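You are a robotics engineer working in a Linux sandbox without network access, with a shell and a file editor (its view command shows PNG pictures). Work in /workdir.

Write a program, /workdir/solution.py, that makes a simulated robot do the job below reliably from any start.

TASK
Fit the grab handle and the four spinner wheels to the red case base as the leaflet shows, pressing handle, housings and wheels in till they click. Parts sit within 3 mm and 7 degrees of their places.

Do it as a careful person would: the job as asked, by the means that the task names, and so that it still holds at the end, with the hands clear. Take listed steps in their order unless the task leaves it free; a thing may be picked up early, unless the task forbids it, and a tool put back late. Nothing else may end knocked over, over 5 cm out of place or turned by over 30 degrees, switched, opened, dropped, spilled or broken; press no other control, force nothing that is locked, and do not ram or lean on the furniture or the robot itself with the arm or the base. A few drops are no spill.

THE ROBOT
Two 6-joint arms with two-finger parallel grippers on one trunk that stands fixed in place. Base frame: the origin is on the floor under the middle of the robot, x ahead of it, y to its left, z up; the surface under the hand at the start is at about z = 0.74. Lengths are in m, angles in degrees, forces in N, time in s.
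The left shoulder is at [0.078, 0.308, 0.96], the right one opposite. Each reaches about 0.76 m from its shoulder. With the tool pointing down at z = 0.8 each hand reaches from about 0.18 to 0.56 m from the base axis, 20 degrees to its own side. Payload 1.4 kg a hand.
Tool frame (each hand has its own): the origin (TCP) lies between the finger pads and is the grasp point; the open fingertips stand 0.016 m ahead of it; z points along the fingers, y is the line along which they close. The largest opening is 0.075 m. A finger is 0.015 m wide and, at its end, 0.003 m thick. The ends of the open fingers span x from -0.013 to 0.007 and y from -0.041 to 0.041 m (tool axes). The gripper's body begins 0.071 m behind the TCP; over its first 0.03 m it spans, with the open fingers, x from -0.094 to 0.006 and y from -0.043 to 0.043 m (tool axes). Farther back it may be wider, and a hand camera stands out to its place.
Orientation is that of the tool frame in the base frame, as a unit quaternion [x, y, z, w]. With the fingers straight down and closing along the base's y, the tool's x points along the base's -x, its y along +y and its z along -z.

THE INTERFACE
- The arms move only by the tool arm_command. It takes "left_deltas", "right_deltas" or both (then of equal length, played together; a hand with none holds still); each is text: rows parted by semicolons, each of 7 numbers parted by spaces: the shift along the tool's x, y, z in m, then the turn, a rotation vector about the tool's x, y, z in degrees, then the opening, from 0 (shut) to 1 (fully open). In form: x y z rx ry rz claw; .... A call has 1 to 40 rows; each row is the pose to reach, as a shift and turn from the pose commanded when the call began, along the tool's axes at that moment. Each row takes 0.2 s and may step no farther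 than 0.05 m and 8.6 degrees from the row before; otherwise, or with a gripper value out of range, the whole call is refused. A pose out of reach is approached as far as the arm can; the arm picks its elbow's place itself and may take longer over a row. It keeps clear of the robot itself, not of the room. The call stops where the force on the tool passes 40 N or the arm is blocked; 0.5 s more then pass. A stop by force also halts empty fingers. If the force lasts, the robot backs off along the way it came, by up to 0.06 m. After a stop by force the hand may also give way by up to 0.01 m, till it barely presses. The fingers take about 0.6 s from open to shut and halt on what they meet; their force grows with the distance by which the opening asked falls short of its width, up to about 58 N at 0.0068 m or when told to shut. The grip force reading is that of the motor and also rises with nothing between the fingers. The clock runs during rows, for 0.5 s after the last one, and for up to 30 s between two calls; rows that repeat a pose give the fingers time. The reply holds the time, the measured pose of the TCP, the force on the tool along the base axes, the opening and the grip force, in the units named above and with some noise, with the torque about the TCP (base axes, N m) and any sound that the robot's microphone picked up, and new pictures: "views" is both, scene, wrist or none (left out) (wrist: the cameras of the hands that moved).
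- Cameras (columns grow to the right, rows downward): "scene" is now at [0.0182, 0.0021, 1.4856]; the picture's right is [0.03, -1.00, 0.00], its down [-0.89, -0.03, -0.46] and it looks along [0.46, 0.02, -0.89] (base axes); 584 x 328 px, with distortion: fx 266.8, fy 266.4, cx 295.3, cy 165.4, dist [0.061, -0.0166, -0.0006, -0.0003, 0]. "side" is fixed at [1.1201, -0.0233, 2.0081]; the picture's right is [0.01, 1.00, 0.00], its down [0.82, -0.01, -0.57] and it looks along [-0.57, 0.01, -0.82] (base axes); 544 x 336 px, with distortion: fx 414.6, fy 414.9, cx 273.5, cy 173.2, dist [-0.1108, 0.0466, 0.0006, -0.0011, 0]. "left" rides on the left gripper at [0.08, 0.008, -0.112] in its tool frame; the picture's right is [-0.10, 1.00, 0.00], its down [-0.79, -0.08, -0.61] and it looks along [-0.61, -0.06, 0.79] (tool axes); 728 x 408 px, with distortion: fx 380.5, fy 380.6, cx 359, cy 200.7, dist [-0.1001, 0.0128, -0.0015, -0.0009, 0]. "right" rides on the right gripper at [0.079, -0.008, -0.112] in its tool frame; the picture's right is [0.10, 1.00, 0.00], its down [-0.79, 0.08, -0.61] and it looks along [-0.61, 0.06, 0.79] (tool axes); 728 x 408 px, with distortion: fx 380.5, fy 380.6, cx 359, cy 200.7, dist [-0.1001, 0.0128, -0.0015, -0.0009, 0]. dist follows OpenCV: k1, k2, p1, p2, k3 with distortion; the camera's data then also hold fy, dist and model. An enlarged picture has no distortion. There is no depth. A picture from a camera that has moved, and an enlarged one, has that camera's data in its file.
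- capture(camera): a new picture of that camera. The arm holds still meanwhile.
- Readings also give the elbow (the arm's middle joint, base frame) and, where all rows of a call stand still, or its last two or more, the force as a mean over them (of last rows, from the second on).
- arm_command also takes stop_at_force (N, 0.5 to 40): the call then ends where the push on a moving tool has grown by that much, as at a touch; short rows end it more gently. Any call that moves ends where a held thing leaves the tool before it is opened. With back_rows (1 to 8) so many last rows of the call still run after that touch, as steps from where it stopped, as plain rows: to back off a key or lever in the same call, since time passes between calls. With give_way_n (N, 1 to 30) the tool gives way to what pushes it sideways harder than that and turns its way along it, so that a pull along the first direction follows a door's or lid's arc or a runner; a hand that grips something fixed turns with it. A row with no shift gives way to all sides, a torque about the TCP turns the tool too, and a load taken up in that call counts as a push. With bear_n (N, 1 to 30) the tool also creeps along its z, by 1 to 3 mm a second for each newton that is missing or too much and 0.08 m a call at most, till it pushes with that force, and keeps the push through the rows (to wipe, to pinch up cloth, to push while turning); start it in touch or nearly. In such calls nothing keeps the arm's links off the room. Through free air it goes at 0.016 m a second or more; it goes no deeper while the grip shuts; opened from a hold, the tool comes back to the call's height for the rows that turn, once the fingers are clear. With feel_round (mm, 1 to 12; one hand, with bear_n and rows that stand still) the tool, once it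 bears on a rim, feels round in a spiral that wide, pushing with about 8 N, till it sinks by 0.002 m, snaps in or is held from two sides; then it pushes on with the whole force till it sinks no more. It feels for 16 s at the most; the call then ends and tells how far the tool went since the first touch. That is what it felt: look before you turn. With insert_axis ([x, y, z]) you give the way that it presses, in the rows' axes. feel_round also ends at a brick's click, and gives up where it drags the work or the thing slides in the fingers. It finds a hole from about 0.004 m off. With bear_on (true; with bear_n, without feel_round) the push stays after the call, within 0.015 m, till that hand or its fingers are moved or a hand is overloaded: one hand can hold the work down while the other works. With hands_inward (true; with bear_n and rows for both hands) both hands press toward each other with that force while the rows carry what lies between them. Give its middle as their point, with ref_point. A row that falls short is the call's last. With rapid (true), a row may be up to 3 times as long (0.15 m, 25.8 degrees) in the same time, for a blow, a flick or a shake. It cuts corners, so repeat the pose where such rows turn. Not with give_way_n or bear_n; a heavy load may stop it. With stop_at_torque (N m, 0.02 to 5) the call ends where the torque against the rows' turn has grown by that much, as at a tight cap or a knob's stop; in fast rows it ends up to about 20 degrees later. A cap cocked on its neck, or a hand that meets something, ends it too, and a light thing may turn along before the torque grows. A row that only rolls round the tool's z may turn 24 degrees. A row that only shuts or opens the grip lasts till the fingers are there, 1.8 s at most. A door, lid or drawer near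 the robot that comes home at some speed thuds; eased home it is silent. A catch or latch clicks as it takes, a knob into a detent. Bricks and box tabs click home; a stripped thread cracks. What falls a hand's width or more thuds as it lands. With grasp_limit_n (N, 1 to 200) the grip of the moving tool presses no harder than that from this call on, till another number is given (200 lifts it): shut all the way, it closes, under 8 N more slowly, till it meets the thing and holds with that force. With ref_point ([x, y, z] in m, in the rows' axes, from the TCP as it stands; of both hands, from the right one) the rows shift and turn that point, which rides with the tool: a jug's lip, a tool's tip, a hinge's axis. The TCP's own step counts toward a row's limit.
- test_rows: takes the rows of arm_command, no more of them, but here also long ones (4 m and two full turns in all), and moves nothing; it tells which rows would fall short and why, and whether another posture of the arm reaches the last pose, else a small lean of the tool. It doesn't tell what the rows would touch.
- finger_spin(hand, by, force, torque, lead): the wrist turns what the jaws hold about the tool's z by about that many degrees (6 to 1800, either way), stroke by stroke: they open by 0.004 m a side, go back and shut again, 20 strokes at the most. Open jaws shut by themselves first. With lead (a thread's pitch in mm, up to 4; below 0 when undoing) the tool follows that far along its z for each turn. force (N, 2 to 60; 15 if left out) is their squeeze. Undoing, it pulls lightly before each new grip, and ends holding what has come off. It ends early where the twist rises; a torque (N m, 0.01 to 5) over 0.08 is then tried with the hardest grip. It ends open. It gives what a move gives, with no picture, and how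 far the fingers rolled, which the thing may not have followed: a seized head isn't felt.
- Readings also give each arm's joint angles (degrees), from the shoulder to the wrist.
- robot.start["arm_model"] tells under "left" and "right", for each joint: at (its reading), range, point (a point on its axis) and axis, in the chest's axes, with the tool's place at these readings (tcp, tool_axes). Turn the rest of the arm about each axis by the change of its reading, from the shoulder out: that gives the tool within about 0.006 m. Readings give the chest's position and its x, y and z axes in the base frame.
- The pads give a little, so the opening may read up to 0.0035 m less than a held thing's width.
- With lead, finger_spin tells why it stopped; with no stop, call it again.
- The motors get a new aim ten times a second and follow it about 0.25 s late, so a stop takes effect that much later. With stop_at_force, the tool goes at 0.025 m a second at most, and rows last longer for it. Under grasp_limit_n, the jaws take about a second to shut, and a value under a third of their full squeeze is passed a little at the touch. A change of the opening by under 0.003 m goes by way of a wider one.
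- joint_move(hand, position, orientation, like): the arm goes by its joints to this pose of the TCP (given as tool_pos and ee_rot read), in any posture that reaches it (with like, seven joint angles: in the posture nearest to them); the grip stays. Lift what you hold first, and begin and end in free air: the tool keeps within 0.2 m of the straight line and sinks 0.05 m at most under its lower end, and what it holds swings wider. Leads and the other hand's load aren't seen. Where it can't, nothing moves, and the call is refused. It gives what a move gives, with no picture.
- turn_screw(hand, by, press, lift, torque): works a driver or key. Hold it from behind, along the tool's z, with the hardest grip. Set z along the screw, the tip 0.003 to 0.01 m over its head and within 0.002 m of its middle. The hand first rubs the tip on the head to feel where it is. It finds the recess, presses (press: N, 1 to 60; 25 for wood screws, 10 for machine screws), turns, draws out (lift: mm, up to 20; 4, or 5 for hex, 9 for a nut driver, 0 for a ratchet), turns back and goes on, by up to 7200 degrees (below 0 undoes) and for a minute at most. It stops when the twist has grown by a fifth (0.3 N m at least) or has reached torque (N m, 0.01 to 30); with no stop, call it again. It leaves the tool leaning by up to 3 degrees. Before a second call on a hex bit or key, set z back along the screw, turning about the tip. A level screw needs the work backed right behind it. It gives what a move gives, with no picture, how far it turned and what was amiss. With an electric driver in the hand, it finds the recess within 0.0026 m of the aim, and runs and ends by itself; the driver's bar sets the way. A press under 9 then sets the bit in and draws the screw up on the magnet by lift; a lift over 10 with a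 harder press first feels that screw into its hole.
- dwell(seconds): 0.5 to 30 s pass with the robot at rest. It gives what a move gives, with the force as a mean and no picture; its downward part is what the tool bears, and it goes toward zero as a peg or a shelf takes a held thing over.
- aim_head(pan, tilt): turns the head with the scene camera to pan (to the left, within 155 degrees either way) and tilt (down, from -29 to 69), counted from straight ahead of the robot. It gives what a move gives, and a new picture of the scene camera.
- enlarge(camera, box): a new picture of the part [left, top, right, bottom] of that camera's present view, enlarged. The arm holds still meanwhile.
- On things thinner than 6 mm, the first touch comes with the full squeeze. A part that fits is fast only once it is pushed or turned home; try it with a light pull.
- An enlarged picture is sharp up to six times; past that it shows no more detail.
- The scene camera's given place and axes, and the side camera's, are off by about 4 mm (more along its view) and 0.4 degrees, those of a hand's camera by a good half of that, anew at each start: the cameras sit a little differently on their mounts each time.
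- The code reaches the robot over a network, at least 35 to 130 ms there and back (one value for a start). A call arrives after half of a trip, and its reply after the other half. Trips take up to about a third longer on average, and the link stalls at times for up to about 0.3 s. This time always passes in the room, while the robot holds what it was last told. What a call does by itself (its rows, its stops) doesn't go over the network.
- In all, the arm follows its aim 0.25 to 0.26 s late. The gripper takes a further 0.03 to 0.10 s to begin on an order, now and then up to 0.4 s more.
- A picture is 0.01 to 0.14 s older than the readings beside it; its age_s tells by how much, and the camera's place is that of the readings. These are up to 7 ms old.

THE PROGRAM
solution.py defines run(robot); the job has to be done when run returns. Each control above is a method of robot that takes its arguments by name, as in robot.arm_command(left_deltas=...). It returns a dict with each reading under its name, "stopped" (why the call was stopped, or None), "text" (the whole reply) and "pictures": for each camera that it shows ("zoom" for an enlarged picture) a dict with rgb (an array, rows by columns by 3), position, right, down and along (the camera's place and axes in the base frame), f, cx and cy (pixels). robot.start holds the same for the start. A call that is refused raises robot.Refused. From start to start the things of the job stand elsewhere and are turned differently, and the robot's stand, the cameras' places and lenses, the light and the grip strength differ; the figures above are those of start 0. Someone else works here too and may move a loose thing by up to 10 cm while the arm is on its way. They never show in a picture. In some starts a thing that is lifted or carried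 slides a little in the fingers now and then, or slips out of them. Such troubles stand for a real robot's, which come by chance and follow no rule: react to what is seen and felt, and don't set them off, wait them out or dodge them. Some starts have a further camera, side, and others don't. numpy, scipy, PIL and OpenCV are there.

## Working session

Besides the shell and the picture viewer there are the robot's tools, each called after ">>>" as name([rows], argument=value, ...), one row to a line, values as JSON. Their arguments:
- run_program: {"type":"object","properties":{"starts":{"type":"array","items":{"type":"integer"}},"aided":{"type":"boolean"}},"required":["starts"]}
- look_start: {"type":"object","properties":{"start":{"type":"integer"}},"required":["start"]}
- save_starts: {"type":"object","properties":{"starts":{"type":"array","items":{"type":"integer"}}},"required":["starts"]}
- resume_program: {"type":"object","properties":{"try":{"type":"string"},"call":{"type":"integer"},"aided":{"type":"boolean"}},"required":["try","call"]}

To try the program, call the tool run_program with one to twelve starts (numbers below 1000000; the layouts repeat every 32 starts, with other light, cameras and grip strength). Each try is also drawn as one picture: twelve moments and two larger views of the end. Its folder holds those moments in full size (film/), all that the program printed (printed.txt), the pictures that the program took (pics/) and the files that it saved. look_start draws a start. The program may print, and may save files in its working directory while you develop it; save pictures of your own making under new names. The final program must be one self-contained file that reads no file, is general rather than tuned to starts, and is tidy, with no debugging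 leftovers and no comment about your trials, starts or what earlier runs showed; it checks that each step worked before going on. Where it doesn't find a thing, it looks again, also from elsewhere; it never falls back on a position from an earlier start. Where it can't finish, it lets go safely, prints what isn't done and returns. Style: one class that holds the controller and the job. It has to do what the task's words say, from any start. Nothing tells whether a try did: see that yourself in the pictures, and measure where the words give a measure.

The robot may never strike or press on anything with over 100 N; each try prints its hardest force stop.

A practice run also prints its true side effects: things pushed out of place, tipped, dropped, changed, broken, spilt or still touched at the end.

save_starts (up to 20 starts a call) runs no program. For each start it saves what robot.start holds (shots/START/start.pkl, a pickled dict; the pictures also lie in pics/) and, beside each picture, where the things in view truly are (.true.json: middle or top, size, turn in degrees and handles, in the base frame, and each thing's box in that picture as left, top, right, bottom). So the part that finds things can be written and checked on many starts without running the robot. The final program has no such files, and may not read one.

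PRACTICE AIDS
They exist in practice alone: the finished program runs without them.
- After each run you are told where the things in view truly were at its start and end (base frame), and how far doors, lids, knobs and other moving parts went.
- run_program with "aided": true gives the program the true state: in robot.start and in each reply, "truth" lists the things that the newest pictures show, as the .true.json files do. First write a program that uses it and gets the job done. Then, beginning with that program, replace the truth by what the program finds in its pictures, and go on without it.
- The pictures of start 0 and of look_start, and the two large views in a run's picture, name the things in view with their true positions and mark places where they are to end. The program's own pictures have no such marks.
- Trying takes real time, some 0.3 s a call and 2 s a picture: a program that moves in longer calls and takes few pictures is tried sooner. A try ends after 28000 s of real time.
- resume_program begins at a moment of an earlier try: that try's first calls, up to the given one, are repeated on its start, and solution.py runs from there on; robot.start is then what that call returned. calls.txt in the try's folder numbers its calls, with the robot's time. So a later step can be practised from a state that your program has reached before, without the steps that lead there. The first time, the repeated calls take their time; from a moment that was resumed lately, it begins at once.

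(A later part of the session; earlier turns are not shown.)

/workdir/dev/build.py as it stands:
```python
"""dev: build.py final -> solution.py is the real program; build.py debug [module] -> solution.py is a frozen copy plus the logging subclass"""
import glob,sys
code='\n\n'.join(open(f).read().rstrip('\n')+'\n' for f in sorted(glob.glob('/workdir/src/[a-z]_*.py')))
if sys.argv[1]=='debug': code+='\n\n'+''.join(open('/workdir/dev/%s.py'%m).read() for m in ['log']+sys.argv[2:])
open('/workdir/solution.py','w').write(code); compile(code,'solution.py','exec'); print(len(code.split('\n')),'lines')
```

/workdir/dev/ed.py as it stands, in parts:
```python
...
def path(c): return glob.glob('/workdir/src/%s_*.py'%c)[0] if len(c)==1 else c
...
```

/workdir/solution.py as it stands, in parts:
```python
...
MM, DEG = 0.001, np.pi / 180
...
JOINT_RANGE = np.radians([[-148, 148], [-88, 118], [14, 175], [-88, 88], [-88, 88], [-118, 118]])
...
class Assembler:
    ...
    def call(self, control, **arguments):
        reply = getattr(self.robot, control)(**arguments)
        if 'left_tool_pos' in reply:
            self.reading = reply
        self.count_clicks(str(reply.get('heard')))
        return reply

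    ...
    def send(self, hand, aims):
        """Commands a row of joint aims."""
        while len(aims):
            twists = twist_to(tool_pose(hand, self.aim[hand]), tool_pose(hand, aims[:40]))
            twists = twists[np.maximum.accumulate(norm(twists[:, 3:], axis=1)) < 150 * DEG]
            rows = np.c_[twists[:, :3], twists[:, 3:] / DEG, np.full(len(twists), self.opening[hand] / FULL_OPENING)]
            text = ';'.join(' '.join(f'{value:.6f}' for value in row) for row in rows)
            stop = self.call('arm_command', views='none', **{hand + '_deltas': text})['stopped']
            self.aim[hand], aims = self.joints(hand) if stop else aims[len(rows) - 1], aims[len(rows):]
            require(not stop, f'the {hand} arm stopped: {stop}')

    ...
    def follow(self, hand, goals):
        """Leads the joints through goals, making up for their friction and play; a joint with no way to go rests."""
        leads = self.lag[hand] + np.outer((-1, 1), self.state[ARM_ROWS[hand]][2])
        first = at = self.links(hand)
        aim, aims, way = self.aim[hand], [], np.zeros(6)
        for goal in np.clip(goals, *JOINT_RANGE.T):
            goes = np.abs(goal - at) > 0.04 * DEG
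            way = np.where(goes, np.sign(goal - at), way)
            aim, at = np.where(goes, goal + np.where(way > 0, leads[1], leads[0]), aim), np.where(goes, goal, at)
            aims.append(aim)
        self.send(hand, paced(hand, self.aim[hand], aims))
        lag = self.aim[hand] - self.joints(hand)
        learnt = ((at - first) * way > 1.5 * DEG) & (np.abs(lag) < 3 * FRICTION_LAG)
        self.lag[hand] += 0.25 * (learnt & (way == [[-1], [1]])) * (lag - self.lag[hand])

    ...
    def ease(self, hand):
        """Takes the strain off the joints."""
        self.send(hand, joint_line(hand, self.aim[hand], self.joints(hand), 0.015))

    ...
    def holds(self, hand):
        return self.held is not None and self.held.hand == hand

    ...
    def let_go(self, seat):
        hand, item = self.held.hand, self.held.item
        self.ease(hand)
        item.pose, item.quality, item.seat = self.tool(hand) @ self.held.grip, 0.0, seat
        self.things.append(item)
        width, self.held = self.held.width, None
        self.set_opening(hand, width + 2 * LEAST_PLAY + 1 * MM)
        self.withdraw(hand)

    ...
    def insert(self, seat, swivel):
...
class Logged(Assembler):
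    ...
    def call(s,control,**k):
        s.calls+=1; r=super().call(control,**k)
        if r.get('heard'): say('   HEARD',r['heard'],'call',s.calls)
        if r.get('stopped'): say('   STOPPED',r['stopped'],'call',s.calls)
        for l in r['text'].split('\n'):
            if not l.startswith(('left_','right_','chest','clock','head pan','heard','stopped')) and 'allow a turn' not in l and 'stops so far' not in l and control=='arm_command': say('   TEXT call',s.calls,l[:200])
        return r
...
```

```bash
cd /workdir; cp -r src dev/src_027; python3 - <<'E'
import sys; sys.path.insert(0,'/workdir/dev'); from ed import *
sub('g',"""            stop = self.call('arm_command', views='none', **{hand + '_deltas': text})['stopped']
""","""            reply = self.call('arm_command', views='none', **{hand + '_deltas': text})
            stop = 'out of reach' if 'out of reach' in reply['text'] else reply['stopped']
""")
sub('g',"for goal in np.clip(goals, *JOINT_RANGE.T):","for goal in np.clip(goals, *(JOINT_RANGE + (2 * DEG, -2 * DEG)).T):")
sub('g',"""                self.ease(hand)
                if self.holds(hand):
""","""                with suppress(RuntimeError):
                    self.ease(hand)
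                if self.holds(hand):
""")
E
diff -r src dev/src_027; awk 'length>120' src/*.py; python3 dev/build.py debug
```

```text
diff -r src/g_control.py dev/src_027/g_control.py
124,125c124
<             reply = self.call('arm_command', views='none', **{hand + '_deltas': text})
<             stop = 'out of reach' if 'out of reach' in reply['text'] else reply['stopped']
---
>             stop = self.call('arm_command', views='none', **{hand + '_deltas': text})['stopped']
143c142
<         for goal in np.clip(goals, *(JOINT_RANGE + (2 * DEG, -2 * DEG)).T):
---
>         for goal in np.clip(goals, *JOINT_RANGE.T):
903,904c902
<                 with suppress(RuntimeError):
<                     self.ease(hand)
---
>                 self.ease(hand)
2174 lines
```

>>> run_program(starts=[35,36,38,40,41,42,44,45])

```text
start 35: the program ran to its end; ended at 844 s after 714 calls; force stops 0; side effects: none; picture: runs/029_start35/film.png
truly, at the start (base frame, m): red case base middle [0.398, -0.012, 0.767], turned 87.0 degrees; wheel fork middle [0.222, 0.149, 0.753], turned -56.0 degrees; wheel fork middle [0.565, 0.299, 0.754], turned 7.0 degrees; wheel fork middle [0.434, 0.344, 0.754], turned 132.0 degrees; wheel fork middle [0.282, 0.429, 0.754], turned 4.0 degrees; swivel housing middle [0.232, 0.08, 0.754], turned 82.0 degrees; twin wheel middle [0.317, -0.231, 0.765], turned -101.0 degrees; swivel housing middle [0.242, 0.287, 0.754], turned 49.0 degrees; twin wheel middle [0.603, -0.328, 0.765], turned 62.0 degrees; swivel housing middle [0.599, 0.352, 0.754], turned 126.0 degrees; twin wheel middle [0.203, -0.047, 0.765], turned -103.0 degrees; swivel housing middle [0.335, 0.302, 0.754], turned 78.0 degrees; twin wheel middle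 [0.417, -0.449, 0.765], turned 12.0 degrees; grab handle middle [0.253, -0.334, 0.758], turned 164.0 degrees; fork stand middle [0.45, 0.255, 0.752], turned -90.0 degrees; wheel stand middle [0.425, -0.3, 0.745], turned -90.0 degrees
truly, at the end (base frame, m): red case base middle [0.396, -0.01, 0.766], turned 87.0 degrees; wheel fork middle [0.329, -0.119, 0.823], turned 87.0 degrees; wheel fork middle [0.341, 0.106, 0.823], turned 86.0 degrees; wheel fork middle [0.455, 0.099, 0.823], turned 87.0 degrees; wheel fork middle [0.442, -0.125, 0.823], turned 87.0 degrees; swivel housing middle [0.447, -0.125, 0.798], turned 87.0 degrees; twin wheel middle [0.32, -0.118, 0.844], turned -93.0 degrees; swivel housing middle [0.459, 0.099, 0.798], turned 177.0 degrees; twin wheel middle [0.446, 0.099, 0.844], turned 87.0 degrees; swivel housing middle [0.333, -0.118, 0.798], turned -3.0 degrees; twin wheel middle [0.332, 0.106, 0.844], turned -93.0 degrees; swivel housing middle [0.345, 0.105, 0.798], turned 87.0 degrees; twin wheel middle [0.434, -0.124, 0.844], turned 87.0 degrees; grab handle middle [0.396, -0.01, 0.803], turned -93.0 degrees; wheel stand middle [0.425, -0.3, 0.745], turned -90.0 degrees; fork stand middle [0.45, 0.255, 0.752], turned -90.0 degrees
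All parts are fitted.

start 36: the program ran to its end; ended at 953 s after 746 calls; force stops 0; side effects: none; picture: runs/029_start36/film.png
truly, at the start (base frame, m): red case base middle [0.46, 0.012, 0.767], turned -88.0 degrees; wheel fork middle [0.602, 0.375, 0.756], turned 146.0 degrees; wheel fork middle [0.489, 0.266, 0.754], turned 32.0 degrees; wheel fork middle [0.477, 0.496, 0.754], turned 66.0 degrees; wheel fork middle [0.631, 0.125, 0.754], turned -107.0 degrees; swivel housing middle [0.427, 0.315, 0.754], turned 179.0 degrees; twin wheel middle [0.439, -0.345, 0.765], turned 46.0 degrees; swivel housing middle [0.313, 0.428, 0.754], turned -174.0 degrees; twin wheel middle [0.518, -0.44, 0.765], turned 62.0 degrees; swivel housing middle [0.341, 0.255, 0.754], turned 123.0 degrees; twin wheel middle [0.374, -0.232, 0.765], turned 153.0 degrees; swivel housing middle [0.435, 0.418, 0.754], turned -122.0 degrees; twin wheel middle [0.605, -0.038, 0.765], turned -105.0 degrees; grab handle middle [0.306, -0.122, 0.758], turned -81.0 degrees; fork stand middle [0.567, 0.31, 0.752], turned -92.0 degrees; wheel stand middle [0.525, -0.25, 0.745], turned -90.0 degrees
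truly, at the end (base frame, m): red case base middle [0.463, 0.012, 0.766], turned -88.0 degrees; wheel fork middle [0.529, -0.097, 0.823], turned -87.0 degrees; wheel fork middle [0.519, 0.127, 0.823], turned -87.0 degrees; wheel fork middle [0.405, 0.122, 0.823], turned -88.0 degrees; wheel fork middle [0.415, -0.102, 0.823], turned -87.0 degrees; swivel housing middle [0.41, -0.102, 0.798], turned 92.0 degrees; twin wheel middle [0.423, -0.102, 0.844], turned 92.0 degrees; swivel housing middle [0.401, 0.122, 0.798], turned -178.0 degrees; twin wheel middle [0.414, 0.122, 0.844], turned 92.0 degrees; swivel housing middle [0.515, 0.126, 0.798], turned -178.0 degrees; twin wheel middle [0.538, -0.097, 0.844], turned 93.0 degrees; swivel housing middle [0.524, -0.098, 0.798], turned -87.0 degrees; twin wheel middle [0.528, 0.127, 0.844], turned 92.0 degrees; grab handle middle [0.463, 0.012, 0.803], turned -88.0 degrees; wheel stand middle [0.525, -0.25, 0.745], turned -90.0 degrees; fork stand middle [0.567, 0.31, 0.752], turned -92.0 degrees
Setback: the grab handle isn't where it was
Setback: the swivel housing didn't click
Setback: can't get at the wheel fork
All parts are fitted.

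start 38: the program ran to its end; ended at 1017 s after 718 calls; force stops 0; side effects: none; picture: runs/029_start38/film.png
truly, at the start (base frame, m): red case base middle [0.521, 0.054, 0.767], turned -91.0 degrees; wheel fork middle [0.544, 0.421, 0.753], turned 136.0 degrees; wheel fork middle [0.665, 0.137, 0.754], turned -14.0 degrees; wheel fork middle [0.394, 0.225, 0.754], turned 173.0 degrees; wheel fork middle [0.613, 0.434, 0.754], turned 77.0 degrees; swivel housing middle [0.363, 0.081, 0.754], turned -121.0 degrees; twin wheel middle [0.644, -0.159, 0.771], turned 0.0 degrees; swivel housing middle [0.369, 0.339, 0.754], turned -98.0 degrees; twin wheel middle [0.593, -0.403, 0.765], turned -9.0 degrees; swivel housing middle [0.453, 0.338, 0.754], turned -59.0 degrees; twin wheel middle [0.659, -0.26, 0.771], turned 13.0 degrees; swivel housing middle [0.407, 0.451, 0.754], turned -172.0 degrees; twin wheel middle [0.38, -0.369, 0.765], turned 14.0 degrees; grab handle middle [0.371, -0.038, 0.758], turned -73.0 degrees; fork stand middle [0.6, 0.305, 0.752], turned -90.0 degrees
truly, at the end (base frame, m): red case base middle [0.52, 0.056, 0.766], turned -91.0 degrees; wheel fork middle [0.584, 0.166, 0.823], turned -91.0 degrees; wheel fork middle [0.465, -0.055, 0.823], turned -92.0 degrees; wheel fork middle [0.47, 0.168, 0.823], turned -94.0 degrees; wheel fork middle [0.579, -0.057, 0.823], turned -90.0 degrees; swivel housing middle [0.461, -0.055, 0.798], turned -1.0 degrees; twin wheel middle [0.479, 0.168, 0.844], turned 86.0 degrees; swivel housing middle [0.58, 0.166, 0.798], turned -92.0 degrees; twin wheel middle [0.474, -0.056, 0.844], turned 89.0 degrees; swivel housing middle [0.574, -0.058, 0.798], turned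 -1.0 degrees; twin wheel middle [0.592, 0.166, 0.844], turned -91.0 degrees; swivel housing middle [0.466, 0.169, 0.798], turned 88.0 degrees; twin wheel middle [0.587, -0.057, 0.844], turned 90.0 degrees; grab handle middle [0.52, 0.056, 0.803], turned -91.0 degrees
Setback: can't get at the wheel fork
Setback: the wheel fork slid in the fingers
Setback: the right arm stopped: stopped in row 4 (right hand): the held thing left the tool; the commanded pose is now the measured one
All parts are fitted.

start 40: the program ran to its end; ended at 894 s after 733 calls; force stops 0; side effects: none; picture: runs/029_start40/film.png
truly, at the start (base frame, m): red case base middle [0.405, 0.022, 0.767], turned -89.0 degrees; wheel fork middle [0.365, 0.214, 0.754], turned 173.0 degrees; wheel fork middle [0.544, 0.107, 0.753], turned -146.0 degrees; wheel fork middle [0.528, 0.429, 0.754], turned 58.0 degrees; wheel fork middle [0.338, 0.51, 0.754], turned -35.0 degrees; swivel housing middle [0.253, 0.336, 0.754], turned 106.0 degrees; twin wheel middle [0.635, -0.166, 0.765], turned 85.0 degrees; swivel housing middle [0.384, 0.414, 0.754], turned 174.0 degrees; twin wheel middle [0.312, -0.383, 0.765], turned 42.0 degrees; swivel housing middle [0.298, 0.229, 0.754], turned -85.0 degrees; twin wheel middle [0.319, -0.178, 0.765], turned -59.0 degrees; swivel housing middle [0.368, 0.318, 0.754], turned 74.0 degrees; twin wheel middle [0.321, -0.296, 0.765], turned 10.0 degrees; grab handle middle [0.419, -0.409, 0.758], turned -165.0 degrees; fork stand middle [0.5, 0.305, 0.752], turned -90.0 degrees; wheel stand middle [0.475, -0.25, 0.745], turned -90.0 degrees
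truly, at the end (base frame, m): red case base middle [0.402, 0.019, 0.766], turned -89.0 degrees; wheel fork middle [0.346, 0.13, 0.823], turned -89.0 degrees; wheel fork middle [0.351, -0.094, 0.823], turned -89.0 degrees; wheel fork middle [0.46, 0.133, 0.823], turned -91.0 degrees; wheel fork middle [0.465, -0.092, 0.823], turned -89.0 degrees; swivel housing middle [0.456, 0.132, 0.798], turned -179.0 degrees; twin wheel middle [0.355, 0.13, 0.844], turned 91.0 degrees; swivel housing middle [0.342, 0.13, 0.798], turned 2.0 degrees; twin wheel middle [0.36, -0.094, 0.844], turned 91.0 degrees; swivel housing middle [0.461, -0.092, 0.798], turned 1.0 degrees; twin wheel middle [0.474, -0.091, 0.844], turned -89.0 degrees; swivel housing middle [0.347, -0.094, 0.798], turned 1.0 degrees; twin wheel middle [0.469, 0.132, 0.844], turned 91.0 degrees; grab handle middle [0.402, 0.019, 0.803], turned -89.0 degrees; fork stand middle [0.5, 0.305, 0.752], turned -90.0 degrees; wheel stand middle [0.475, -0.25, 0.745], turned -90.0 degrees
Setback: the right arm stopped: out of reach
All parts are fitted.

start 41: the program ran to its end; ended at 1131 s after 709 calls; force stops 0; side effects: none; picture: runs/029_start41/film.png
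truly, at the start (base frame, m): red case base middle [0.441, 0.111, 0.767], turned -37.0 degrees; wheel fork middle [0.646, 0.456, 0.754], turned 77.0 degrees; wheel fork middle [0.614, 0.398, 0.754], turned -36.0 degrees; wheel fork middle [0.424, 0.521, 0.754], turned -110.0 degrees; wheel fork middle [0.477, 0.293, 0.754], turned 143.0 degrees; swivel housing middle [0.401, 0.351, 0.754], turned 143.0 degrees; twin wheel middle [0.687, -0.201, 0.765], turned 19.0 degrees; swivel housing middle [0.312, 0.598, 0.754], turned 82.0 degrees; twin wheel middle [0.726, -0.112, 0.765], turned 170.0 degrees; swivel housing middle [0.365, 0.458, 0.754], turned 109.0 degrees; twin wheel middle [0.398, -0.249, 0.765], turned 44.0 degrees; swivel housing middle [0.483, 0.591, 0.754], turned -144.0 degrees; twin wheel middle [0.489, -0.291, 0.765], turned 11.0 degrees; grab handle middle [0.382, -0.129, 0.758], turned 58.0 degrees; wheel stand middle [0.525, -0.15, 0.745], turned -90.0 degrees; fork stand middle [0.55, 0.405, 0.752], turned -90.0 degrees
truly, at the end (base frame, m): red case base middle [0.441, 0.112, 0.767], turned -37.0 degrees; wheel fork middle [0.646, 0.456, 0.754], turned 77.0 degrees; wheel fork middle [0.614, 0.398, 0.754], turned -36.0 degrees; wheel fork middle [0.424, 0.521, 0.754], turned -110.0 degrees; wheel fork middle [0.477, 0.293, 0.754], turned 143.0 degrees; swivel housing middle [0.565, 0.091, 0.798], turned 144.0 degrees; twin wheel middle [0.687, -0.201, 0.765], turned 19.0 degrees; swivel housing middle [0.312, 0.598, 0.754], turned 82.0 degrees; twin wheel middle [0.726, -0.112, 0.765], turned 170.0 degrees; swivel housing middle [0.385, 0.224, 0.798], turned -127.0 degrees; twin wheel middle [0.398, -0.249, 0.765], turned 44.0 degrees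; swivel housing middle [0.497, -0.001, 0.798], turned 144.0 degrees; twin wheel middle [0.489, -0.291, 0.765], turned 11.0 degrees; grab handle middle [0.441, 0.112, 0.803], turned 143.0 degrees; fork stand middle [0.55, 0.405, 0.752], turned -90.0 degrees
Setback: the right arm stopped: out of reach
Setback: the right arm stopped: out of reach
Setback: the right arm stopped: out of reach
Setback: the right arm stopped: out of reach
Setback: no swivel housing is in sight and within reach
Setback: the right arm stopped: out of reach
Setback: the right arm stopped: out of reach
Setback: no swivel housing is in sight and within reach
Setback: the right arm stopped: out of reach
Setback: the right arm stopped: out of reach
Setback: the right arm stopped: out of reach
Setback: the right arm stopped: out of reach
Setback: the right arm stopped: out of reach
Setback: no swivel housing is in sight and within reach
Not fitted: 1 x swivel housing, 4 x wheel fork, 4 x twin wheel

start 42: the program ran to its end; ended at 845 s after 693 calls; force stops 0; side effects: none; picture: runs/029_start42/film.png
truly, at the start (base frame, m): red case base middle [0.538, 0.09, 0.767], turned -92.0 degrees; wheel fork middle [0.386, 0.342, 0.754], turned 84.0 degrees; wheel fork middle [0.437, 0.354, 0.753], turned 155.0 degrees; wheel fork middle [0.365, 0.268, 0.754], turned 50.0 degrees; wheel fork middle [0.537, 0.42, 0.756], turned 8.0 degrees; swivel housing middle [0.379, 0.095, 0.754], turned 172.0 degrees; twin wheel middle [0.614, -0.31, 0.765], turned -171.0 degrees; swivel housing middle [0.416, 0.509, 0.754], turned 137.0 degrees; twin wheel middle [0.593, -0.364, 0.765], turned 116.0 degrees; swivel housing middle [0.657, 0.499, 0.754], turned 107.0 degrees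; twin wheel middle [0.425, -0.176, 0.765], turned 8.0 degrees; swivel housing middle [0.53, 0.54, 0.754], turned 86.0 degrees; twin wheel middle [0.391, -0.074, 0.765], turned -158.0 degrees; grab handle middle [0.432, -0.28, 0.758], turned -104.0 degrees; wheel stand middle [0.576, -0.203, 0.745], turned -87.0 degrees; fork stand middle [0.548, 0.345, 0.752], turned -96.0 degrees
truly, at the end (base frame, m): red case base middle [0.539, 0.09, 0.766], turned -92.0 degrees; wheel fork middle [0.49, 0.204, 0.823], turned -92.0 degrees; wheel fork middle [0.597, -0.023, 0.823], turned -89.0 degrees; wheel fork middle [0.483, -0.02, 0.823], turned -92.0 degrees; wheel fork middle [0.603, 0.2, 0.823], turned -91.0 degrees; swivel housing middle [0.599, 0.201, 0.798], turned -92.0 degrees; twin wheel middle [0.498, 0.203, 0.844], turned -91.0 degrees; swivel housing middle [0.485, 0.204, 0.798], turned -92.0 degrees; twin wheel middle [0.605, -0.023, 0.844], turned 91.0 degrees; swivel housing middle [0.592, -0.023, 0.798], turned 88.0 degrees; twin wheel middle [0.491, -0.02, 0.844], turned -92.0 degrees; swivel housing middle [0.478, -0.02, 0.798], turned -2.0 degrees; twin wheel middle [0.612, 0.2, 0.844], turned -91.0 degrees; grab handle middle [0.539, 0.09, 0.803], turned -92.0 degrees; fork stand middle [0.548, 0.345, 0.752], turned -96.0 degrees
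All parts are fitted.

start 44: the program ran to its end; ended at 978 s after 757 calls; force stops 0; side effects: none; picture: runs/029_start44/film.png
truly, at the start (base frame, m): red case base middle [0.455, 0.08, 0.767], turned -90.0 degrees; wheel fork middle [0.416, 0.28, 0.754], turned 73.0 degrees; wheel fork middle [0.622, 0.072, 0.754], turned -28.0 degrees; wheel fork middle [0.535, 0.358, 0.759], turned -143.0 degrees; wheel fork middle [0.499, 0.497, 0.754], turned -104.0 degrees; swivel housing middle [0.352, 0.301, 0.754], turned 161.0 degrees; twin wheel middle [0.483, -0.383, 0.765], turned -32.0 degrees; swivel housing middle [0.334, 0.508, 0.754], turned -83.0 degrees; twin wheel middle [0.714, -0.24, 0.765], turned 117.0 degrees; swivel housing middle [0.294, 0.114, 0.754], turned 65.0 degrees; twin wheel middle [0.609, -0.039, 0.765], turned -60.0 degrees; swivel housing middle [0.679, 0.379, 0.754], turned 51.0 degrees; twin wheel middle [0.572, -0.356, 0.765], turned 146.0 degrees; grab handle middle [0.345, -0.239, 0.758], turned -21.0 degrees; fork stand middle [0.542, 0.399, 0.752], turned -94.0 degrees; wheel stand middle [0.525, -0.2, 0.745], turned -90.0 degrees
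truly, at the end (base frame, m): red case base middle [0.454, 0.08, 0.766], turned -90.0 degrees; wheel fork middle [0.516, 0.192, 0.823], turned -90.0 degrees; wheel fork middle [0.516, -0.032, 0.823], turned -90.0 degrees; wheel fork middle [0.401, 0.192, 0.823], turned -90.0 degrees; wheel fork middle [0.402, -0.032, 0.823], turned -90.0 degrees; swivel housing middle [0.511, 0.192, 0.798], turned -90.0 degrees; twin wheel middle [0.524, -0.032, 0.844], turned -90.0 degrees; swivel housing middle [0.397, -0.032, 0.798], turned 90.0 degrees; twin wheel middle [0.524, 0.192, 0.844], turned -90.0 degrees; swivel housing middle [0.511, -0.032, 0.798], turned 0.0 degrees; twin wheel middle [0.41, 0.192, 0.844], turned -90.0 degrees; swivel housing middle [0.397, 0.192, 0.798], turned -90.0 degrees; twin wheel middle [0.41, -0.032, 0.844], turned 90.0 degrees; grab handle middle [0.454, 0.08, 0.803], turned 90.0 degrees; fork stand middle [0.542, 0.399, 0.752], turned -94.0 degrees
Setback: the grab handle didn't click
All parts are fitted.

start 45: the program ran to its end; ended at 932 s after 685 calls; force stops 0; side effects: none; picture: runs/029_start45/film.png
truly, at the start (base frame, m): red case base middle [0.42, -0.006, 0.767], turned -84.0 degrees; wheel fork middle [0.643, 0.215, 0.753], turned -53.0 degrees; wheel fork middle [0.556, 0.079, 0.754], turned 108.0 degrees; wheel fork middle [0.758, 0.237, 0.754], turned 174.0 degrees; wheel fork middle [0.523, 0.36, 0.753], turned -59.0 degrees; swivel housing middle [0.312, 0.232, 0.754], turned -70.0 degrees; twin wheel middle [0.499, -0.451, 0.765], turned -112.0 degrees; swivel housing middle [0.414, 0.288, 0.754], turned 110.0 degrees; twin wheel middle [0.691, -0.344, 0.765], turned -92.0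 degrees; swivel housing middle [0.434, 0.207, 0.754], turned -95.0 degrees; twin wheel middle [0.647, -0.434, 0.765], turned 145.0 degrees; swivel housing middle [0.399, 0.385, 0.754], turned -120.0 degrees; twin wheel middle [0.34, -0.351, 0.765], turned -47.0 degrees; grab handle middle [0.335, -0.235, 0.758], turned -40.0 degrees; wheel stand middle [0.525, -0.3, 0.745], turned -90.0 degrees; fork stand middle [0.543, 0.24, 0.752], turned -88.0 degrees
truly, at the end (base frame, m): red case base middle [0.418, -0.007, 0.766], turned -85.0 degrees; wheel fork middle [0.489, -0.113, 0.823], turned -85.0 degrees; wheel fork middle [0.375, -0.123, 0.823], turned -84.0 degrees; wheel fork middle [0.356, 0.099, 0.823], turned -87.0 degrees; wheel fork middle [0.469, 0.11, 0.823], turned -84.0 degrees; swivel housing middle [0.464, 0.11, 0.798], turned 5.0 degrees; twin wheel middle [0.477, 0.111, 0.844], turned -84.0 degrees; swivel housing middle [0.485, -0.113, 0.798], turned 5.0 degrees; twin wheel middle [0.384, -0.122, 0.844], turned -85.0 degrees; swivel housing middle [0.351, 0.099, 0.798], turned -175.0 degrees; twin wheel middle [0.364, 0.1, 0.844], turned -86.0 degrees; swivel housing middle [0.371, -0.124, 0.798], turned 95.0 degrees; twin wheel middle [0.498, -0.112, 0.844], turned -84.0 degrees; grab handle middle [0.418, -0.007, 0.803], turned 95.0 degrees; wheel stand middle [0.525, -0.3, 0.745], turned -90.0 degrees
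Setback: can't get at the wheel fork
All parts are fitted.
```

```bash
cd /workdir; python3 dev/brief.py 029 41 40; grep -n "PLAN\|TEXT\|SETBACK\|SURVEY\|STATION\|ANEW\|STOPPED" runs/029_start41/log.txt | cut -c1-250 | sed -n 14,120p
```

```text
029_start40 | har r0 w22 >15 ok | hol r1 w54 >15 ok | hol r3 w54 >13 ok | hol r4 w54 >30 ok | hol r2 w54 >0 ok | fol r5 w13 >hou30 | fol r0 w13 >16 ok | fol r7 w13 >hou60 | for sk99 r0 w13 ok | fol r7 w13 >hou60 | fol r0 w13 >0 ok | fol (0.56,0.11) r22 w10 >tab21 | fol (0.30,0.44) r14 w10 >tab37 | fol r2 w13 >29 ok | whr r1 w38 >17 ok | whr r2 !!551 the right arm stopped: out of reach | whr r2 w38 >12 ok | whr r4 w38 >29 ok | whr r7 w50 >47 {HEARD pop call 700} | whl sk99 r0 w38 ok END clock 894 real 1479 cpu 164 

029_start41 | hal r2 w22 >30 ok | hol r4 w54 >30 ok | hol r5 w54 >1 ok | hol r4 w54 >30 ok !!204 the right arm stopped: out of reach !!239 the right arm stopped: out of reach !!274 the right arm stopped: out of reach !!309 the right arm stopped: out of reach !!366 no swivel housing is in sight and within reach !!395 the right arm stopped: out of reach !!430 the right arm stopped: out of reach !!485 no swivel housing is in sight and within reach !!514 the right arm stopped: out of reach !!549 the right arm stopped: out of reach !!584 the right arm stopped: out of reach !!619 the right arm stopped: out of reach !!654 the right arm stopped: out of reach !!709 no swivel housing is in sight and within reach END clock 1129 real 1399 cpu 178 

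179:SURVEY s043 call 181 clock 223 real 343 cpu 35 (+2.5) missing ['swivel housing'] ba0.48 le0.74 st0.63 st0.61 wh0.45 wh0.44 wh0.43 wh0.44 fo0.44 fo0.44 fo0.40 fo0.45
181:   ANEW swivel housing []
183:   ANEW swivel housing []
185:   ANEW swivel housing []
187:   ANEW swivel housing []
189:   ANEW swivel housing []
191:   ANEW swivel housing []
193:   ANEW swivel housing []
195:   ANEW swivel housing []
197:   ANEW swivel housing []
199:   ANEW swivel housing []
200:   TEXT call 204 right hand out of reach, approached as far as the arm can: row 17 (row 17: the arm would meet the robot's body; short by 0.002 m and 6.0 degrees)
201:SETBACK call 204 RuntimeError: the right arm stopped: out of reach 
203:SURVEY s054 call 216 clock 281 real 411 cpu 43 (+2.4) missing ['swivel housing'] ba0.48 le0.74 st0.64 st0.61 wh0.46 wh0.43 wh0.44 wh0.44 fo0.45 fo0.43 fo0.45 fo0.44
205:   ANEW swivel housing []
207:   ANEW swivel housing []
209:   ANEW swivel housing []
211:   ANEW swivel housing []
213:   ANEW swivel housing []
215:   ANEW swivel housing []
217:   ANEW swivel housing []
219:   ANEW swivel housing []
221:   ANEW swivel housing []
223:   ANEW swivel housing []
224:   TEXT call 239 right hand out of reach, approached as far as the arm can: row 17 (row 17: the arm would meet the robot's body; short by 0.001 m and 3.0 degrees)
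225:SETBACK call 239 RuntimeError: the right arm stopped: out of reach 
227:SURVEY s065 call 251 clock 341 real 487 cpu 51 (+2.5) missing ['swivel housing'] ba0.48 le0.74 st0.64 st0.62 wh0.45 wh0.45 wh0.44 wh0.45 fo0.45 fo0.45 fo0.41 fo0.45
229:   ANEW swivel housing []
231:   ANEW swivel housing []
233:   ANEW swivel housing []
235:   ANEW swivel housing []
237:   ANEW swivel housing []
239:   ANEW swivel housing []
241:   ANEW swivel housing []
243:   ANEW swivel housing []
245:   ANEW swivel housing []
247:   ANEW swivel housing []
248:   TEXT call 274 right hand out of reach, approached as far as the arm can: row 17 (row 17: the arm would meet the robot's body; short by 0.002 m and 7.0 degrees)
249:SETBACK call 274 RuntimeError: the right arm stopped: out of reach 
251:SURVEY s076 call 286 clock 402 real 557 cpu 61 (+2.5) missing ['swivel housing'] ba0.49 le0.74 st0.63 st0.61 wh0.46 wh0.44 wh0.44 wh0.45 fo0.46 fo0.45 fo0.41 fo0.44
253:   ANEW swivel housing []
255:   ANEW swivel housing []
257:   ANEW swivel housing []
259:   ANEW swivel housing []
261:   ANEW swivel housing []
263:   ANEW swivel housing []
265:   ANEW swivel housing []
267:   ANEW swivel housing []
269:   ANEW swivel housing []
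271:   ANEW swivel housing []
272:   TEXT call 309 right hand out of reach, approached as far as the arm can: row 17 (row 17: the arm would meet the robot's body; short by 0.002 m and 5.0 degrees)
273:SETBACK call 309 RuntimeError: the right arm stopped: out of reach 
275:SURVEY s087 call 321 clock 461 real 629 cpu 69 (+2.2) missing ['swivel housing'] ba0.49 le0.74 st0.64 st0.62 wh0.45 wh0.44 wh0.44 wh0.44 fo0.45 fo0.44 fo0.41 fo0.43
277:   ANEW swivel housing []
279:   ANEW swivel housing []
281:   ANEW swivel housing []
283:   ANEW swivel housing []
285:   ANEW swivel housing []
287:   ANEW swivel housing []
289:   ANEW swivel housing []
291:   ANEW swivel housing []
293:   ANEW swivel housing []
295:   ANEW swivel housing []
297:   ANEW swivel housing []
299:   ANEW swivel housing []
301:   ANEW swivel housing []
303:   ANEW swivel housing []
305:   ANEW swivel housing []
307:   ANEW swivel housing []
309:   ANEW swivel housing []
310:SURVEY s105 call 366 clock 543 real 731 cpu 81 (+2.2) missing ['swivel housing'] ba0.49 le0.73 st0.63 st0.61 wh0.46 wh0.44 wh0.44 wh0.43 fo0.46 fo0.44 fo0.41 fo0.43
311:SETBACK call 366 RuntimeError: no swivel housing is in sight and within reach 
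312:SURVEY s106 call 372 clock 543 real 739 cpu 84 (+2.3) missing ['swivel housing'] ba0.48 le0.73 st0.63 st0.63 wh0.45 wh0.44 wh0.45 wh0.44 fo0.43 fo0.43 fo0.42 fo0.44
314:   ANEW swivel housing []
316:   ANEW swivel housing []
318:   ANEW swivel housing []
320:   ANEW swivel housing []
322:   ANEW swivel housing []
324:   ANEW swivel housing []
326:   ANEW swivel housing []
328:   ANEW swivel housing []
330:   ANEW swivel housing []
332:   ANEW swivel housing []
333:   TEXT call 395 right hand out of reach, approached as far as the arm can: row 17 (row 17: the arm would meet the robot's body; short by 0.002 m and 7.0 degrees)
334:SETBACK call 395 RuntimeError: the right arm stopped: out of reach 
336:SURVEY s117 call 407 clock 608 real 812 cpu 95 (+2.2) missing ['swivel housing'] ba0.48 le0.73 st0.63 st0.61 wh0.45 wh0.44 wh0.45 wh0.44 fo0.45 fo0.44 fo0.41 fo0.45
338:   ANEW swivel housing []
340:   ANEW swivel housing []
342:   ANEW swivel housing []
344:   ANEW swivel housing []
346:   ANEW swivel housing []
348:   ANEW swivel housing []
350:   ANEW swivel housing []
352:   ANEW swivel housing []
354:   ANEW swivel housing []
356:   ANEW swivel housing []
357:   TEXT call 430 right hand out of reach, approached as far as the arm can: row 17 (row 17: the arm would meet the robot's body; short by 0.002 m and 6.0 degrees)
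358:SETBACK call 430 RuntimeError: the right arm stopped: out of reach 
360:SURVEY s128 call 442 clock 668 real 881 cpu 104 (+2.6) missing ['swivel housing'] ba0.48 le0.72 st0.63 st0.62 wh0.46 wh0.44 wh0.45 wh0.44 fo0.46 fo0.44 fo0.44 fo0.43
362:   ANEW swivel housing []
364:   ANEW swivel housing []
366:   ANEW swivel housing []
368:   ANEW swivel housing []
370:   ANEW swivel housing []
372:   ANEW swivel housing []
374:   ANEW swivel housing []
376:   ANEW swivel housing []
```

View /workdir/runs/029_start41/film.png

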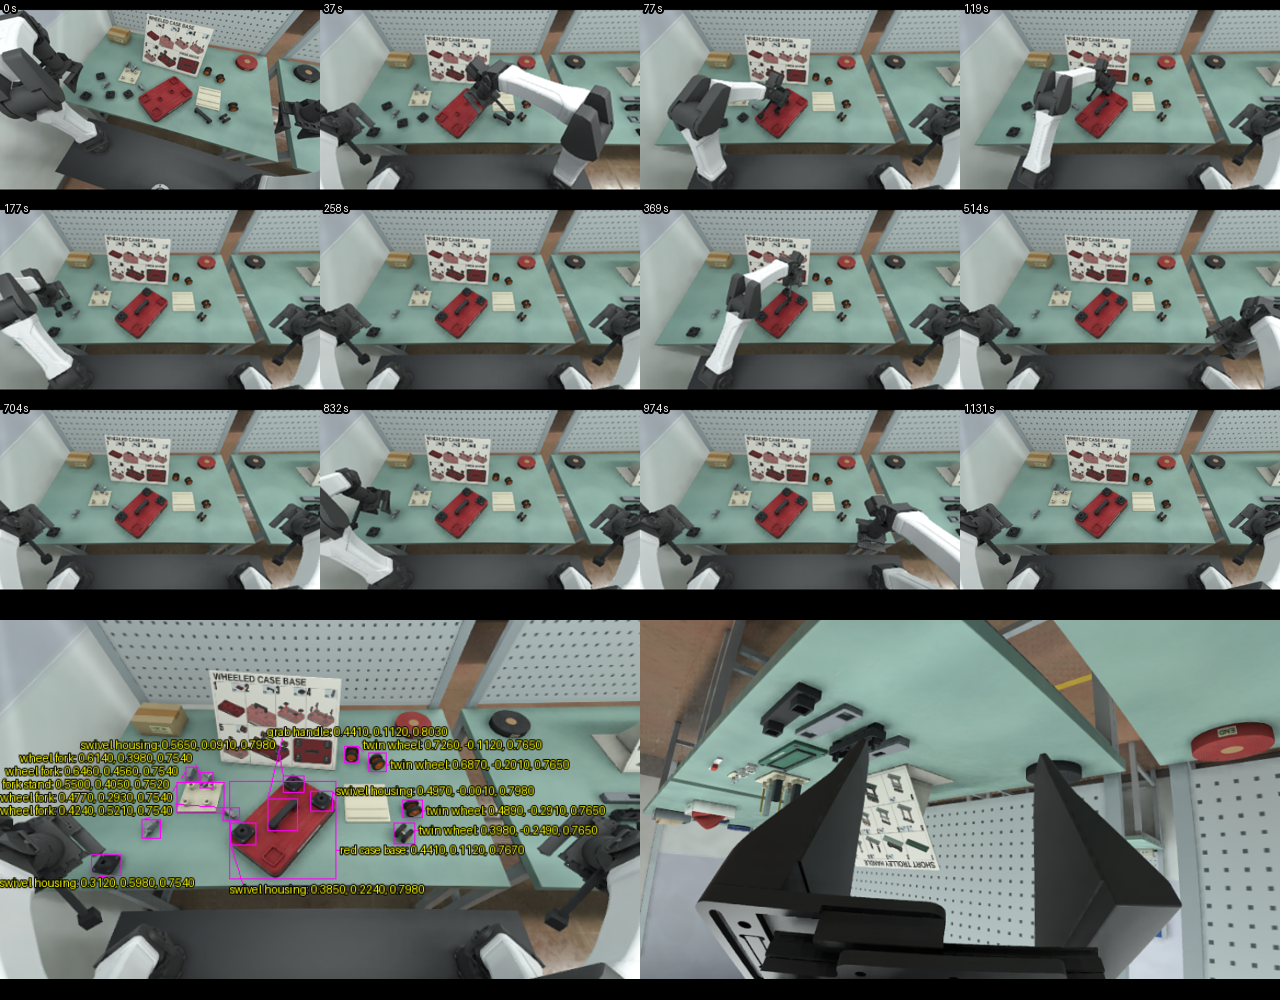

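```bash
cd /workdir; sed -n 179,202p runs/029_start41/log.txt | cut -c1-200; cd runs/029_start41; python3 ../../dev/mont.py /tmp/m.png 3 520 1 w044.jpg w045.jpg w046.jpg w047.jpg w048.jpg w049.jpg w050.jpg w051.jpg w052.jpg; cat ../../src/e_finding.py
```

```text
SURVEY s043 call 181 clock 223 real 343 cpu 35 (+2.5) missing ['swivel housing'] ba0.48 le0.74 st0.63 st0.61 wh0.45 wh0.44 wh0.43 wh0.44 fo0.44 fo0.44 fo0.40 fo0.45
 look w044 call 183 left [-44   9 116  54 -14 -82]
   ANEW swivel housing []
 look w045 call 185 left [ 53  -2 125  55   1  53]
   ANEW swivel housing []
 look w046 call 187 left [-41  25  94  47  10 -39]
   ANEW swivel housing []
 look w047 call 189 left [-3 26 90 61  1 -2]
   ANEW swivel housing []
 look w048 call 191 left [ 34  17 105  42  -8  33]
   ANEW swivel housing []
 look w049 call 193 left [-31  52  57  41  15 -26]
   ANEW swivel housing []
 look w050 call 195 left [-3 35 89 24  2 -2]
   ANEW swivel housing []
 look w051 call 197 left [ 24  46  71  34 -11  22]
   ANEW swivel housing []
 look w052 call 201 right [ 39   9 117  58  14  81]
   ANEW swivel housing []
 look w053 call 203 right [  7 -23 141  63  -1 -70]
   ANEW swivel housing []
   TEXT call 204 right hand out of reach, approached as far as the arm can: row 17 (row 17: the arm would meet the robot's body; short by 0.002 m and 6.0 degrees)
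SETBACK call 204 RuntimeError: the right arm stopped: out of reach 
   opening 83.0 -> 75.0 call 206
# ---------------------------------------------------------------- finding things in a picture

SURVEY_FOCUS = 850.0
SURE = 0.36
MOUNTING_PLATE = loft([oblong(z, 300, 850, 0, 5) for z in (820, 880)], DARK)
PLATE_CORNER = MOUNTING_PLATE.hulls[0].max(axis=0)


def tiles_of(picture, field):
    """Boxes to enlarge that cover a field of view (left, top, right, bottom, over the focal length)."""
    size, centre = np.array(np.shape(picture['rgb'])[1::-1]), np.array([picture['cx'], picture['cy']])
    span = size * picture['f'] / SURVEY_FOCUS
    low = np.maximum(centre + picture['f'] * field[:2], 0)
    high = np.minimum(centre + picture['f'] * field[2:], size) - span
    return [np.rint([u, v, u + span[0], v + span[1]]).astype(int).tolist()
            for u, v in product(np.linspace(low[0], high[0], 3), (low[1], high[1]))]


def joined(tiles, field):
    """One picture of a field of view from pictures of its parts."""
    f = SURVEY_FOCUS
    centre, size = -f * field[:2], np.int32(f * (field[2:] - field[:2]))
    total, weight = np.zeros((size[1], size[0], 3), np.float32), np.zeros((size[1], size[0]), np.float32)
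    for tile in tiles:
        rgb, k = np.float32(tile['rgb']), f / tile['f']
        M = np.c_[k * np.eye(2), centre - k * np.array([tile['cx'], tile['cy']])]
        fade = cv2.distanceTransform(np.pad(np.ones(np.subtract(rgb.shape[:2], 2), np.uint8), 1), cv2.DIST_L1, 3)
        rgb, fade = cv2.warpAffine(rgb, M, size), cv2.warpAffine(fade, M, size)
        both = (fade > 1) & (weight > 1)
        gain = np.median(total[both, 1] / weight[both] / (rgb[both, 1] + 1e-3)) if both.any() else 1.0
        total += gain * rgb * fade[..., None]
        weight += fade
    rgb = np.uint8(np.clip(total / np.maximum(weight, 1e-3)[..., None] + 0.5, 0, 255))
    return {**tiles[0], 'rgb': rgb, 'f': f, 'fy': f, 'cx': centre[0], 'cy': centre[1]}


def colour_shares(rgb):
    """How well each pixel matches each colour, judged against the green of the table around it."""
    r, g, b = cv2.split(np.log(cv2.GaussianBlur(rgb.astype(np.float32), (0, 0), 0.7) + 8))
    redness, blueness = r - g, b - g
    lit = g > np.percentile(g[::4, ::4], 90) - 0.6
    table = lit & (redness < np.percentile(redness[lit][::7], 8) + 0.05)
    redness -= np.median(redness[table][::7])
    blueness -= np.median(blueness[table][::7])
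    usual = np.median(g[table][::7])
    near = cv2.GaussianBlur(cv2.resize(np.float32(np.dstack([table * (g - usual), table])), None, fx=0.1, fy=0.1,
                                       interpolation=cv2.INTER_AREA), (0, 0), 4)
    light = g - usual - cv2.resize(near[..., 0] / (near[..., 1] + 0.02), g.shape[::-1])
    warm, yellow = ramp(redness, 0.35, 0.55), ramp(blueness, -0.05, -0.25)
    dark = ramp(light, -0.55, -0.8) * (1 - warm)
    grey = ramp(redness, 0.04, 0.085) * (1 - warm - dark)
    cream = grey * ramp(blueness, 0.03, -0.02)
    steel = grey - cream + 0.7 * dark * ramp(light, -1.4, -1.1) * ramp(redness, 0.04, 0.1)
    return cv2.merge([dark, steel, warm * (1 - yellow), warm * yellow, cream, 1 - warm - dark - grey, np.ones_like(g)])


def opened(mask, size):
    disc = cv2.getStructuringElement(cv2.MORPH_ELLIPSE, (size, size))
    return cv2.morphologyEx(np.uint8(mask), cv2.MORPH_OPEN, disc) > 0


def widened(mask, size):
    return cv2.dilate(np.uint8(mask), np.ones((size, size), np.uint8)) > 0


def pixels_of(view, points):
    return project(view, apply(inv(view.pose), points))


def ground(view, pixels, z):
    """Where the sight through pixels meets a level."""
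    ray = sight(view, pixels) @ view.pose[:3, :3].T
    return view.pose[:3, 3] + ray * (z - view.pose[2, 3]) / np.minimum(ray[..., 2:], -0.05)


def filled(outlines, size, corner=(0, 0)):
    """A mask of the convex hulls of some sets of pixels."""
    mask = np.zeros(size[::-1], np.uint8)
    for pixels in outlines:
        hull = cv2.convexHull(np.int32(np.rint(np.clip(pixels - corner, -9e3, 9e3) * 16)))
        cv2.fillConvexPoly(mask, hull, 1, shift=4)
    return mask > 0


def silhouette(view, shape, T=np.eye(4)):
    return filled([project(view, apply(inv(view.pose) @ T, hull)) for hull in shape.hulls], view.size)


def blobs(mask, least):
    """The pixels of each patch of at least that area, the largest first."""
    _, labels, stats, _ = cv2.connectedComponentsWithStats(np.uint8(mask))
    for k in np.argsort(-stats[1:, 4]) + 1:
        x, y, w, h, area = stats[k]
        if area >= least:
            yield np.argwhere(labels[y:y + h, x:x + w] == k)[:, ::-1] + (x, y)


def prepare_search(view, foreground):
    """Adds what a search needs to a view: its colours, the table's extent, and what hides things from it.

    In view.taken are the pixels that can't be a thing yet to be found, in view.veiled those that may hide one.
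    """
    view.colours = colour_shares(view.rgb)
    view.shown = view.colours[..., GREEN] > 0.5
    patches = [p for p in blobs(opened(view.shown, 7), 3000) if abs(ground(view, p.mean(axis=0), TABLE_Z)[1]) < 0.65]
    view.table = filled([np.vstack(patches)[::3]] if patches else [], view.size)
    view.taken = widened(foreground | silhouette(view, MOUNTING_PLATE), 9)
    view.veiled, view.blocks = view.taken.copy(), []
    view.screens = [*view.screens, apply(inv(view.pose), MOUNTING_PLATE.faces)]


def account_for(view, kind, T):
    """Marks a thing as known in a view."""
    mask = widened(silhouette(view, kind.shape, T), 5)
    if kind in STANDS:
        view.taken |= mask & (view.colours[..., CREAM] > 0.5)
    else:
        view.taken |= mask & (view.colours[..., RED] > 0.5) if kind is BASE else mask
        view.veiled |= mask
    if kind is BASE or kind is LEAFLET:
        view.screens = [*view.screens, apply(inv(view.pose) @ T, kind.shape.faces)]
    view.shown |= mask
    view.blocks += [T] * (kind is BASE)


def own_colour(colours, kind):
    return np.minimum(colours[..., kind.colours].sum(axis=-1), 1)


def likely_poses(view, kind, merit, blob, level):
    """The rest poses on a level whose silhouettes gather the most merit about a patch, with their scores.

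    The spare ones are only worth trying if none of the others is sure.
    """
    height = level + apply(kind.rests[0, 0], kind.middle)[2]
    spot = ground(view, blob.mean(axis=0), height)
    rests = shifted(kind.rests.reshape(-1, 4, 4), (*spot[:2], level))
    outlines = [project(view, apply(inv(view.pose) @ rests, hull)) for hull in kind.shape.hulls]
    corners = np.hstack(outlines).reshape(-1, 2)
    low, high = np.int32(corners.min(axis=0) - 4), np.int32(corners.max(axis=0) + 5)
    play = np.int32(np.ptp(blob, axis=0) / 2 + (high - low) / 6)
    k = 1 / np.ceil((high - low).max() / 110)
    shrink = partial(cv2.resize, dsize=None, fx=k, fy=k, interpolation=cv2.INTER_AREA)
    area, found = shrink(cv2.warpAffine(merit, np.c_[np.eye(2), play - low] * 1.0, high - low + 2 * play)), []
    for i, T in enumerate(rests):
        inside = filled([outline[i] for outline in outlines], high - low, low)
        stamp = shrink(np.float32(1.5 * inside - 0.5 * widened(inside, 7)))
        _, score, _, place = cv2.minMaxLoc(cv2.matchTemplate(area, stamp, cv2.TM_CCORR))
        shift = ground(view, blob.mean(axis=0) + np.divide(place, k) - play, height) - spot
        found.append(Record(kind=kind, score=score / k ** 2, pose=shifted(T, shift)))
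    share = max(2, 2.5 * min(len(blob) / inside.sum(), 2.0) ** 2)
    scores = np.reshape([guess.score for guess in found], kind.rests.shape[:2])
    ranks = np.argsort(np.argsort(-scores)).ravel()
    found = sorted((guess for guess, rank in zip(found, ranks) if rank < share + 4), key=lambda guess: -guess.score)
    count = int(len(kind.rests) * share)
    return [Record(**vars(guess), spare=rank >= count) for rank, guess in enumerate(found[:count + 10])]


def resting_spread(kind, T):
    if kind in PARTS:
        return level_spread(T, 3 * MM, 3 * MM, 5 * DEG, 6 * DEG)
    return level_spread(T, 9 * MM, 2 * MM, 0.5 * DEG, 4 * DEG)


def examine(view, kind, T):
    """Fits a thing near a pose. Its quality, from 0 to 1, tells how well edges and colour bear it out."""
    found = fit_shape(view, kind.shape, inv(view.pose) @ T, resting_spread(kind, T), view.screens)
    T = view.pose @ found.pose
    inside = silhouette(view, kind.shape, T)
    own, veiled = own_colour(view.colours[inside], kind) * ~view.taken[inside], view.veiled[inside]
    match = own.sum() / max(np.where(veiled, own, 1).sum(), 0.4 * len(own), 1)
    match *= kind is LEAFLET or view.table[inside].sum() > 0.7 * len(own)
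    for base in view.blocks * (kind in PARTS):
        sunk = np.all(np.abs(apply(inv(base) @ T, kind.points[::20])) < (0.146, 0.091, 0.036), axis=1)
        match *= sunk.mean() < 0.2
    return Record(kind=kind, pose=T, quality=found.support * ramp(match, 0.2, 0.72),
                  in_sight=np.mean(~veiled) if len(own) else 0.0)


def quality_of(fit):
    return fit.quality


def tumbled(view, fit):
    """Seeks a better fit for a part that may lean on something, by tipping it this way and that.

    With so many tries, only a sure fit counts.
    """
    chance, middle, best = np.random.default_rng(0), pose(p=fit.kind.middle), fit
    for angle in np.tile([25, 25, 70], 50) * DEG:
        if best.quality < 1.2 * SURE:
            T = best.pose @ middle @ pose(turn(angle * chance.normal(size=3))) @ inv(middle)
            best = max(best, examine(view, fit.kind, T), key=quality_of)
    return best if best.quality > SURE else fit


def set_down(view, kind, T, level):
    """The pose that looks the same from a view and touches the level."""
    ray = apply(T, kind.middle) - view.pose[:3, 3]
    return shifted(T, ray * (level - apply(T, np.vstack(kind.shape.hulls))[:, 2].min()) / ray[2])


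def search(view, wanted, level_at, least=0.25):
    """Finds things on the table in a view; wanted holds one entry for each, all of much the same colour."""
    wanted, found, region = list(wanted), [], view.table.copy()
    scale = view.K[0, 0] / norm(ground(view, view.size / 2, TABLE_Z) - view.pose[:3, 3])
    while wanted:
        kinds = {kind.name: kind for kind in wanted}.values()
        own = np.max([own_colour(view.colours, kind) for kind in kinds], axis=0) * ~view.taken
        merit, fits = np.float32(own - (1 - own) * np.where(view.veiled, 0.1, 1)), []
        for blob in blobs(opened((own > 0.75) & region, 5), 0.03 * (min(kind.size for kind in kinds) * scale) ** 2):
            level = level_at(view, blob.mean(axis=0))
            guesses = sorted((guess for kind in kinds for guess in likely_poses(view, kind, merit, blob, level)),
                             key=lambda guess: (guess.spare, -guess.score))
            best, bar = Record(quality=0), 0.75 * max(guess.score for guess in guesses)
            for guess in guesses:
                if guess.score >= bar and not (guess.spare and best.quality > SURE):
                    best = max(best, examine(view, guess.kind, guess.pose), key=quality_of)
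            if 0.7 * least < best.quality < SURE and best.kind in PARTS:
                best = tumbled(view, best)
            if best.quality > least:
                best.pose = set_down(view, best.kind, best.pose, level)
                fits.append(best)
            else:
                region[blob[:, 1], blob[:, 0]] = False
        count = len(found)
        for fit in sorted(fits, key=quality_of, reverse=True):
            if fit.kind in wanted and view.taken[silhouette(view, fit.kind.shape, fit.pose)].mean() < 0.65:
                wanted.remove(fit.kind)
                found.append(fit)
                account_for(view, fit.kind, fit.pose)
        if len(found) == count:
            break
    return found


def label_vote(view, base):
    """Above 0 where a view shows the label on the base's -y wall or none on its +y wall; below 0 for the reverse."""
    vote, (x, z) = 0.0, np.array(list(product(range(-110, 111, 4), (17, 20.5, 24)))).T
    for side in (1, -1):
        spots = apply(base, np.c_[x, np.full(len(x), -95 * side), z] * MM)
        facing = unit(view.pose[:3, 3] - spots.mean(axis=0)) @ base[:3, 1] * -side
        pixels = np.rint(pixels_of(view, spots)).astype(int)
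        shown = np.all((pixels >= 0) & (pixels < view.size), axis=1)
        shown &= ~hidden(apply(inv(view.pose), spots), view.screens[0])
        label, wall = (view.rgb[pixels[use, 1], pixels[use, 0], 1]
                       for use in (shown & (np.abs(x) < 50), shown & (np.abs(x) > 62)))
        if facing > 0.15 and min(len(label), len(wall)) > 20:
            contrast = np.percentile(label, 70) / max(np.percentile(wall, 70), 1)
            vote += side * facing * np.mean(shown) * (2 * ramp(contrast, 1.1, 1.6) - 1)
    return vote
```

View /workdir/runs/029_start41/s043.jpg

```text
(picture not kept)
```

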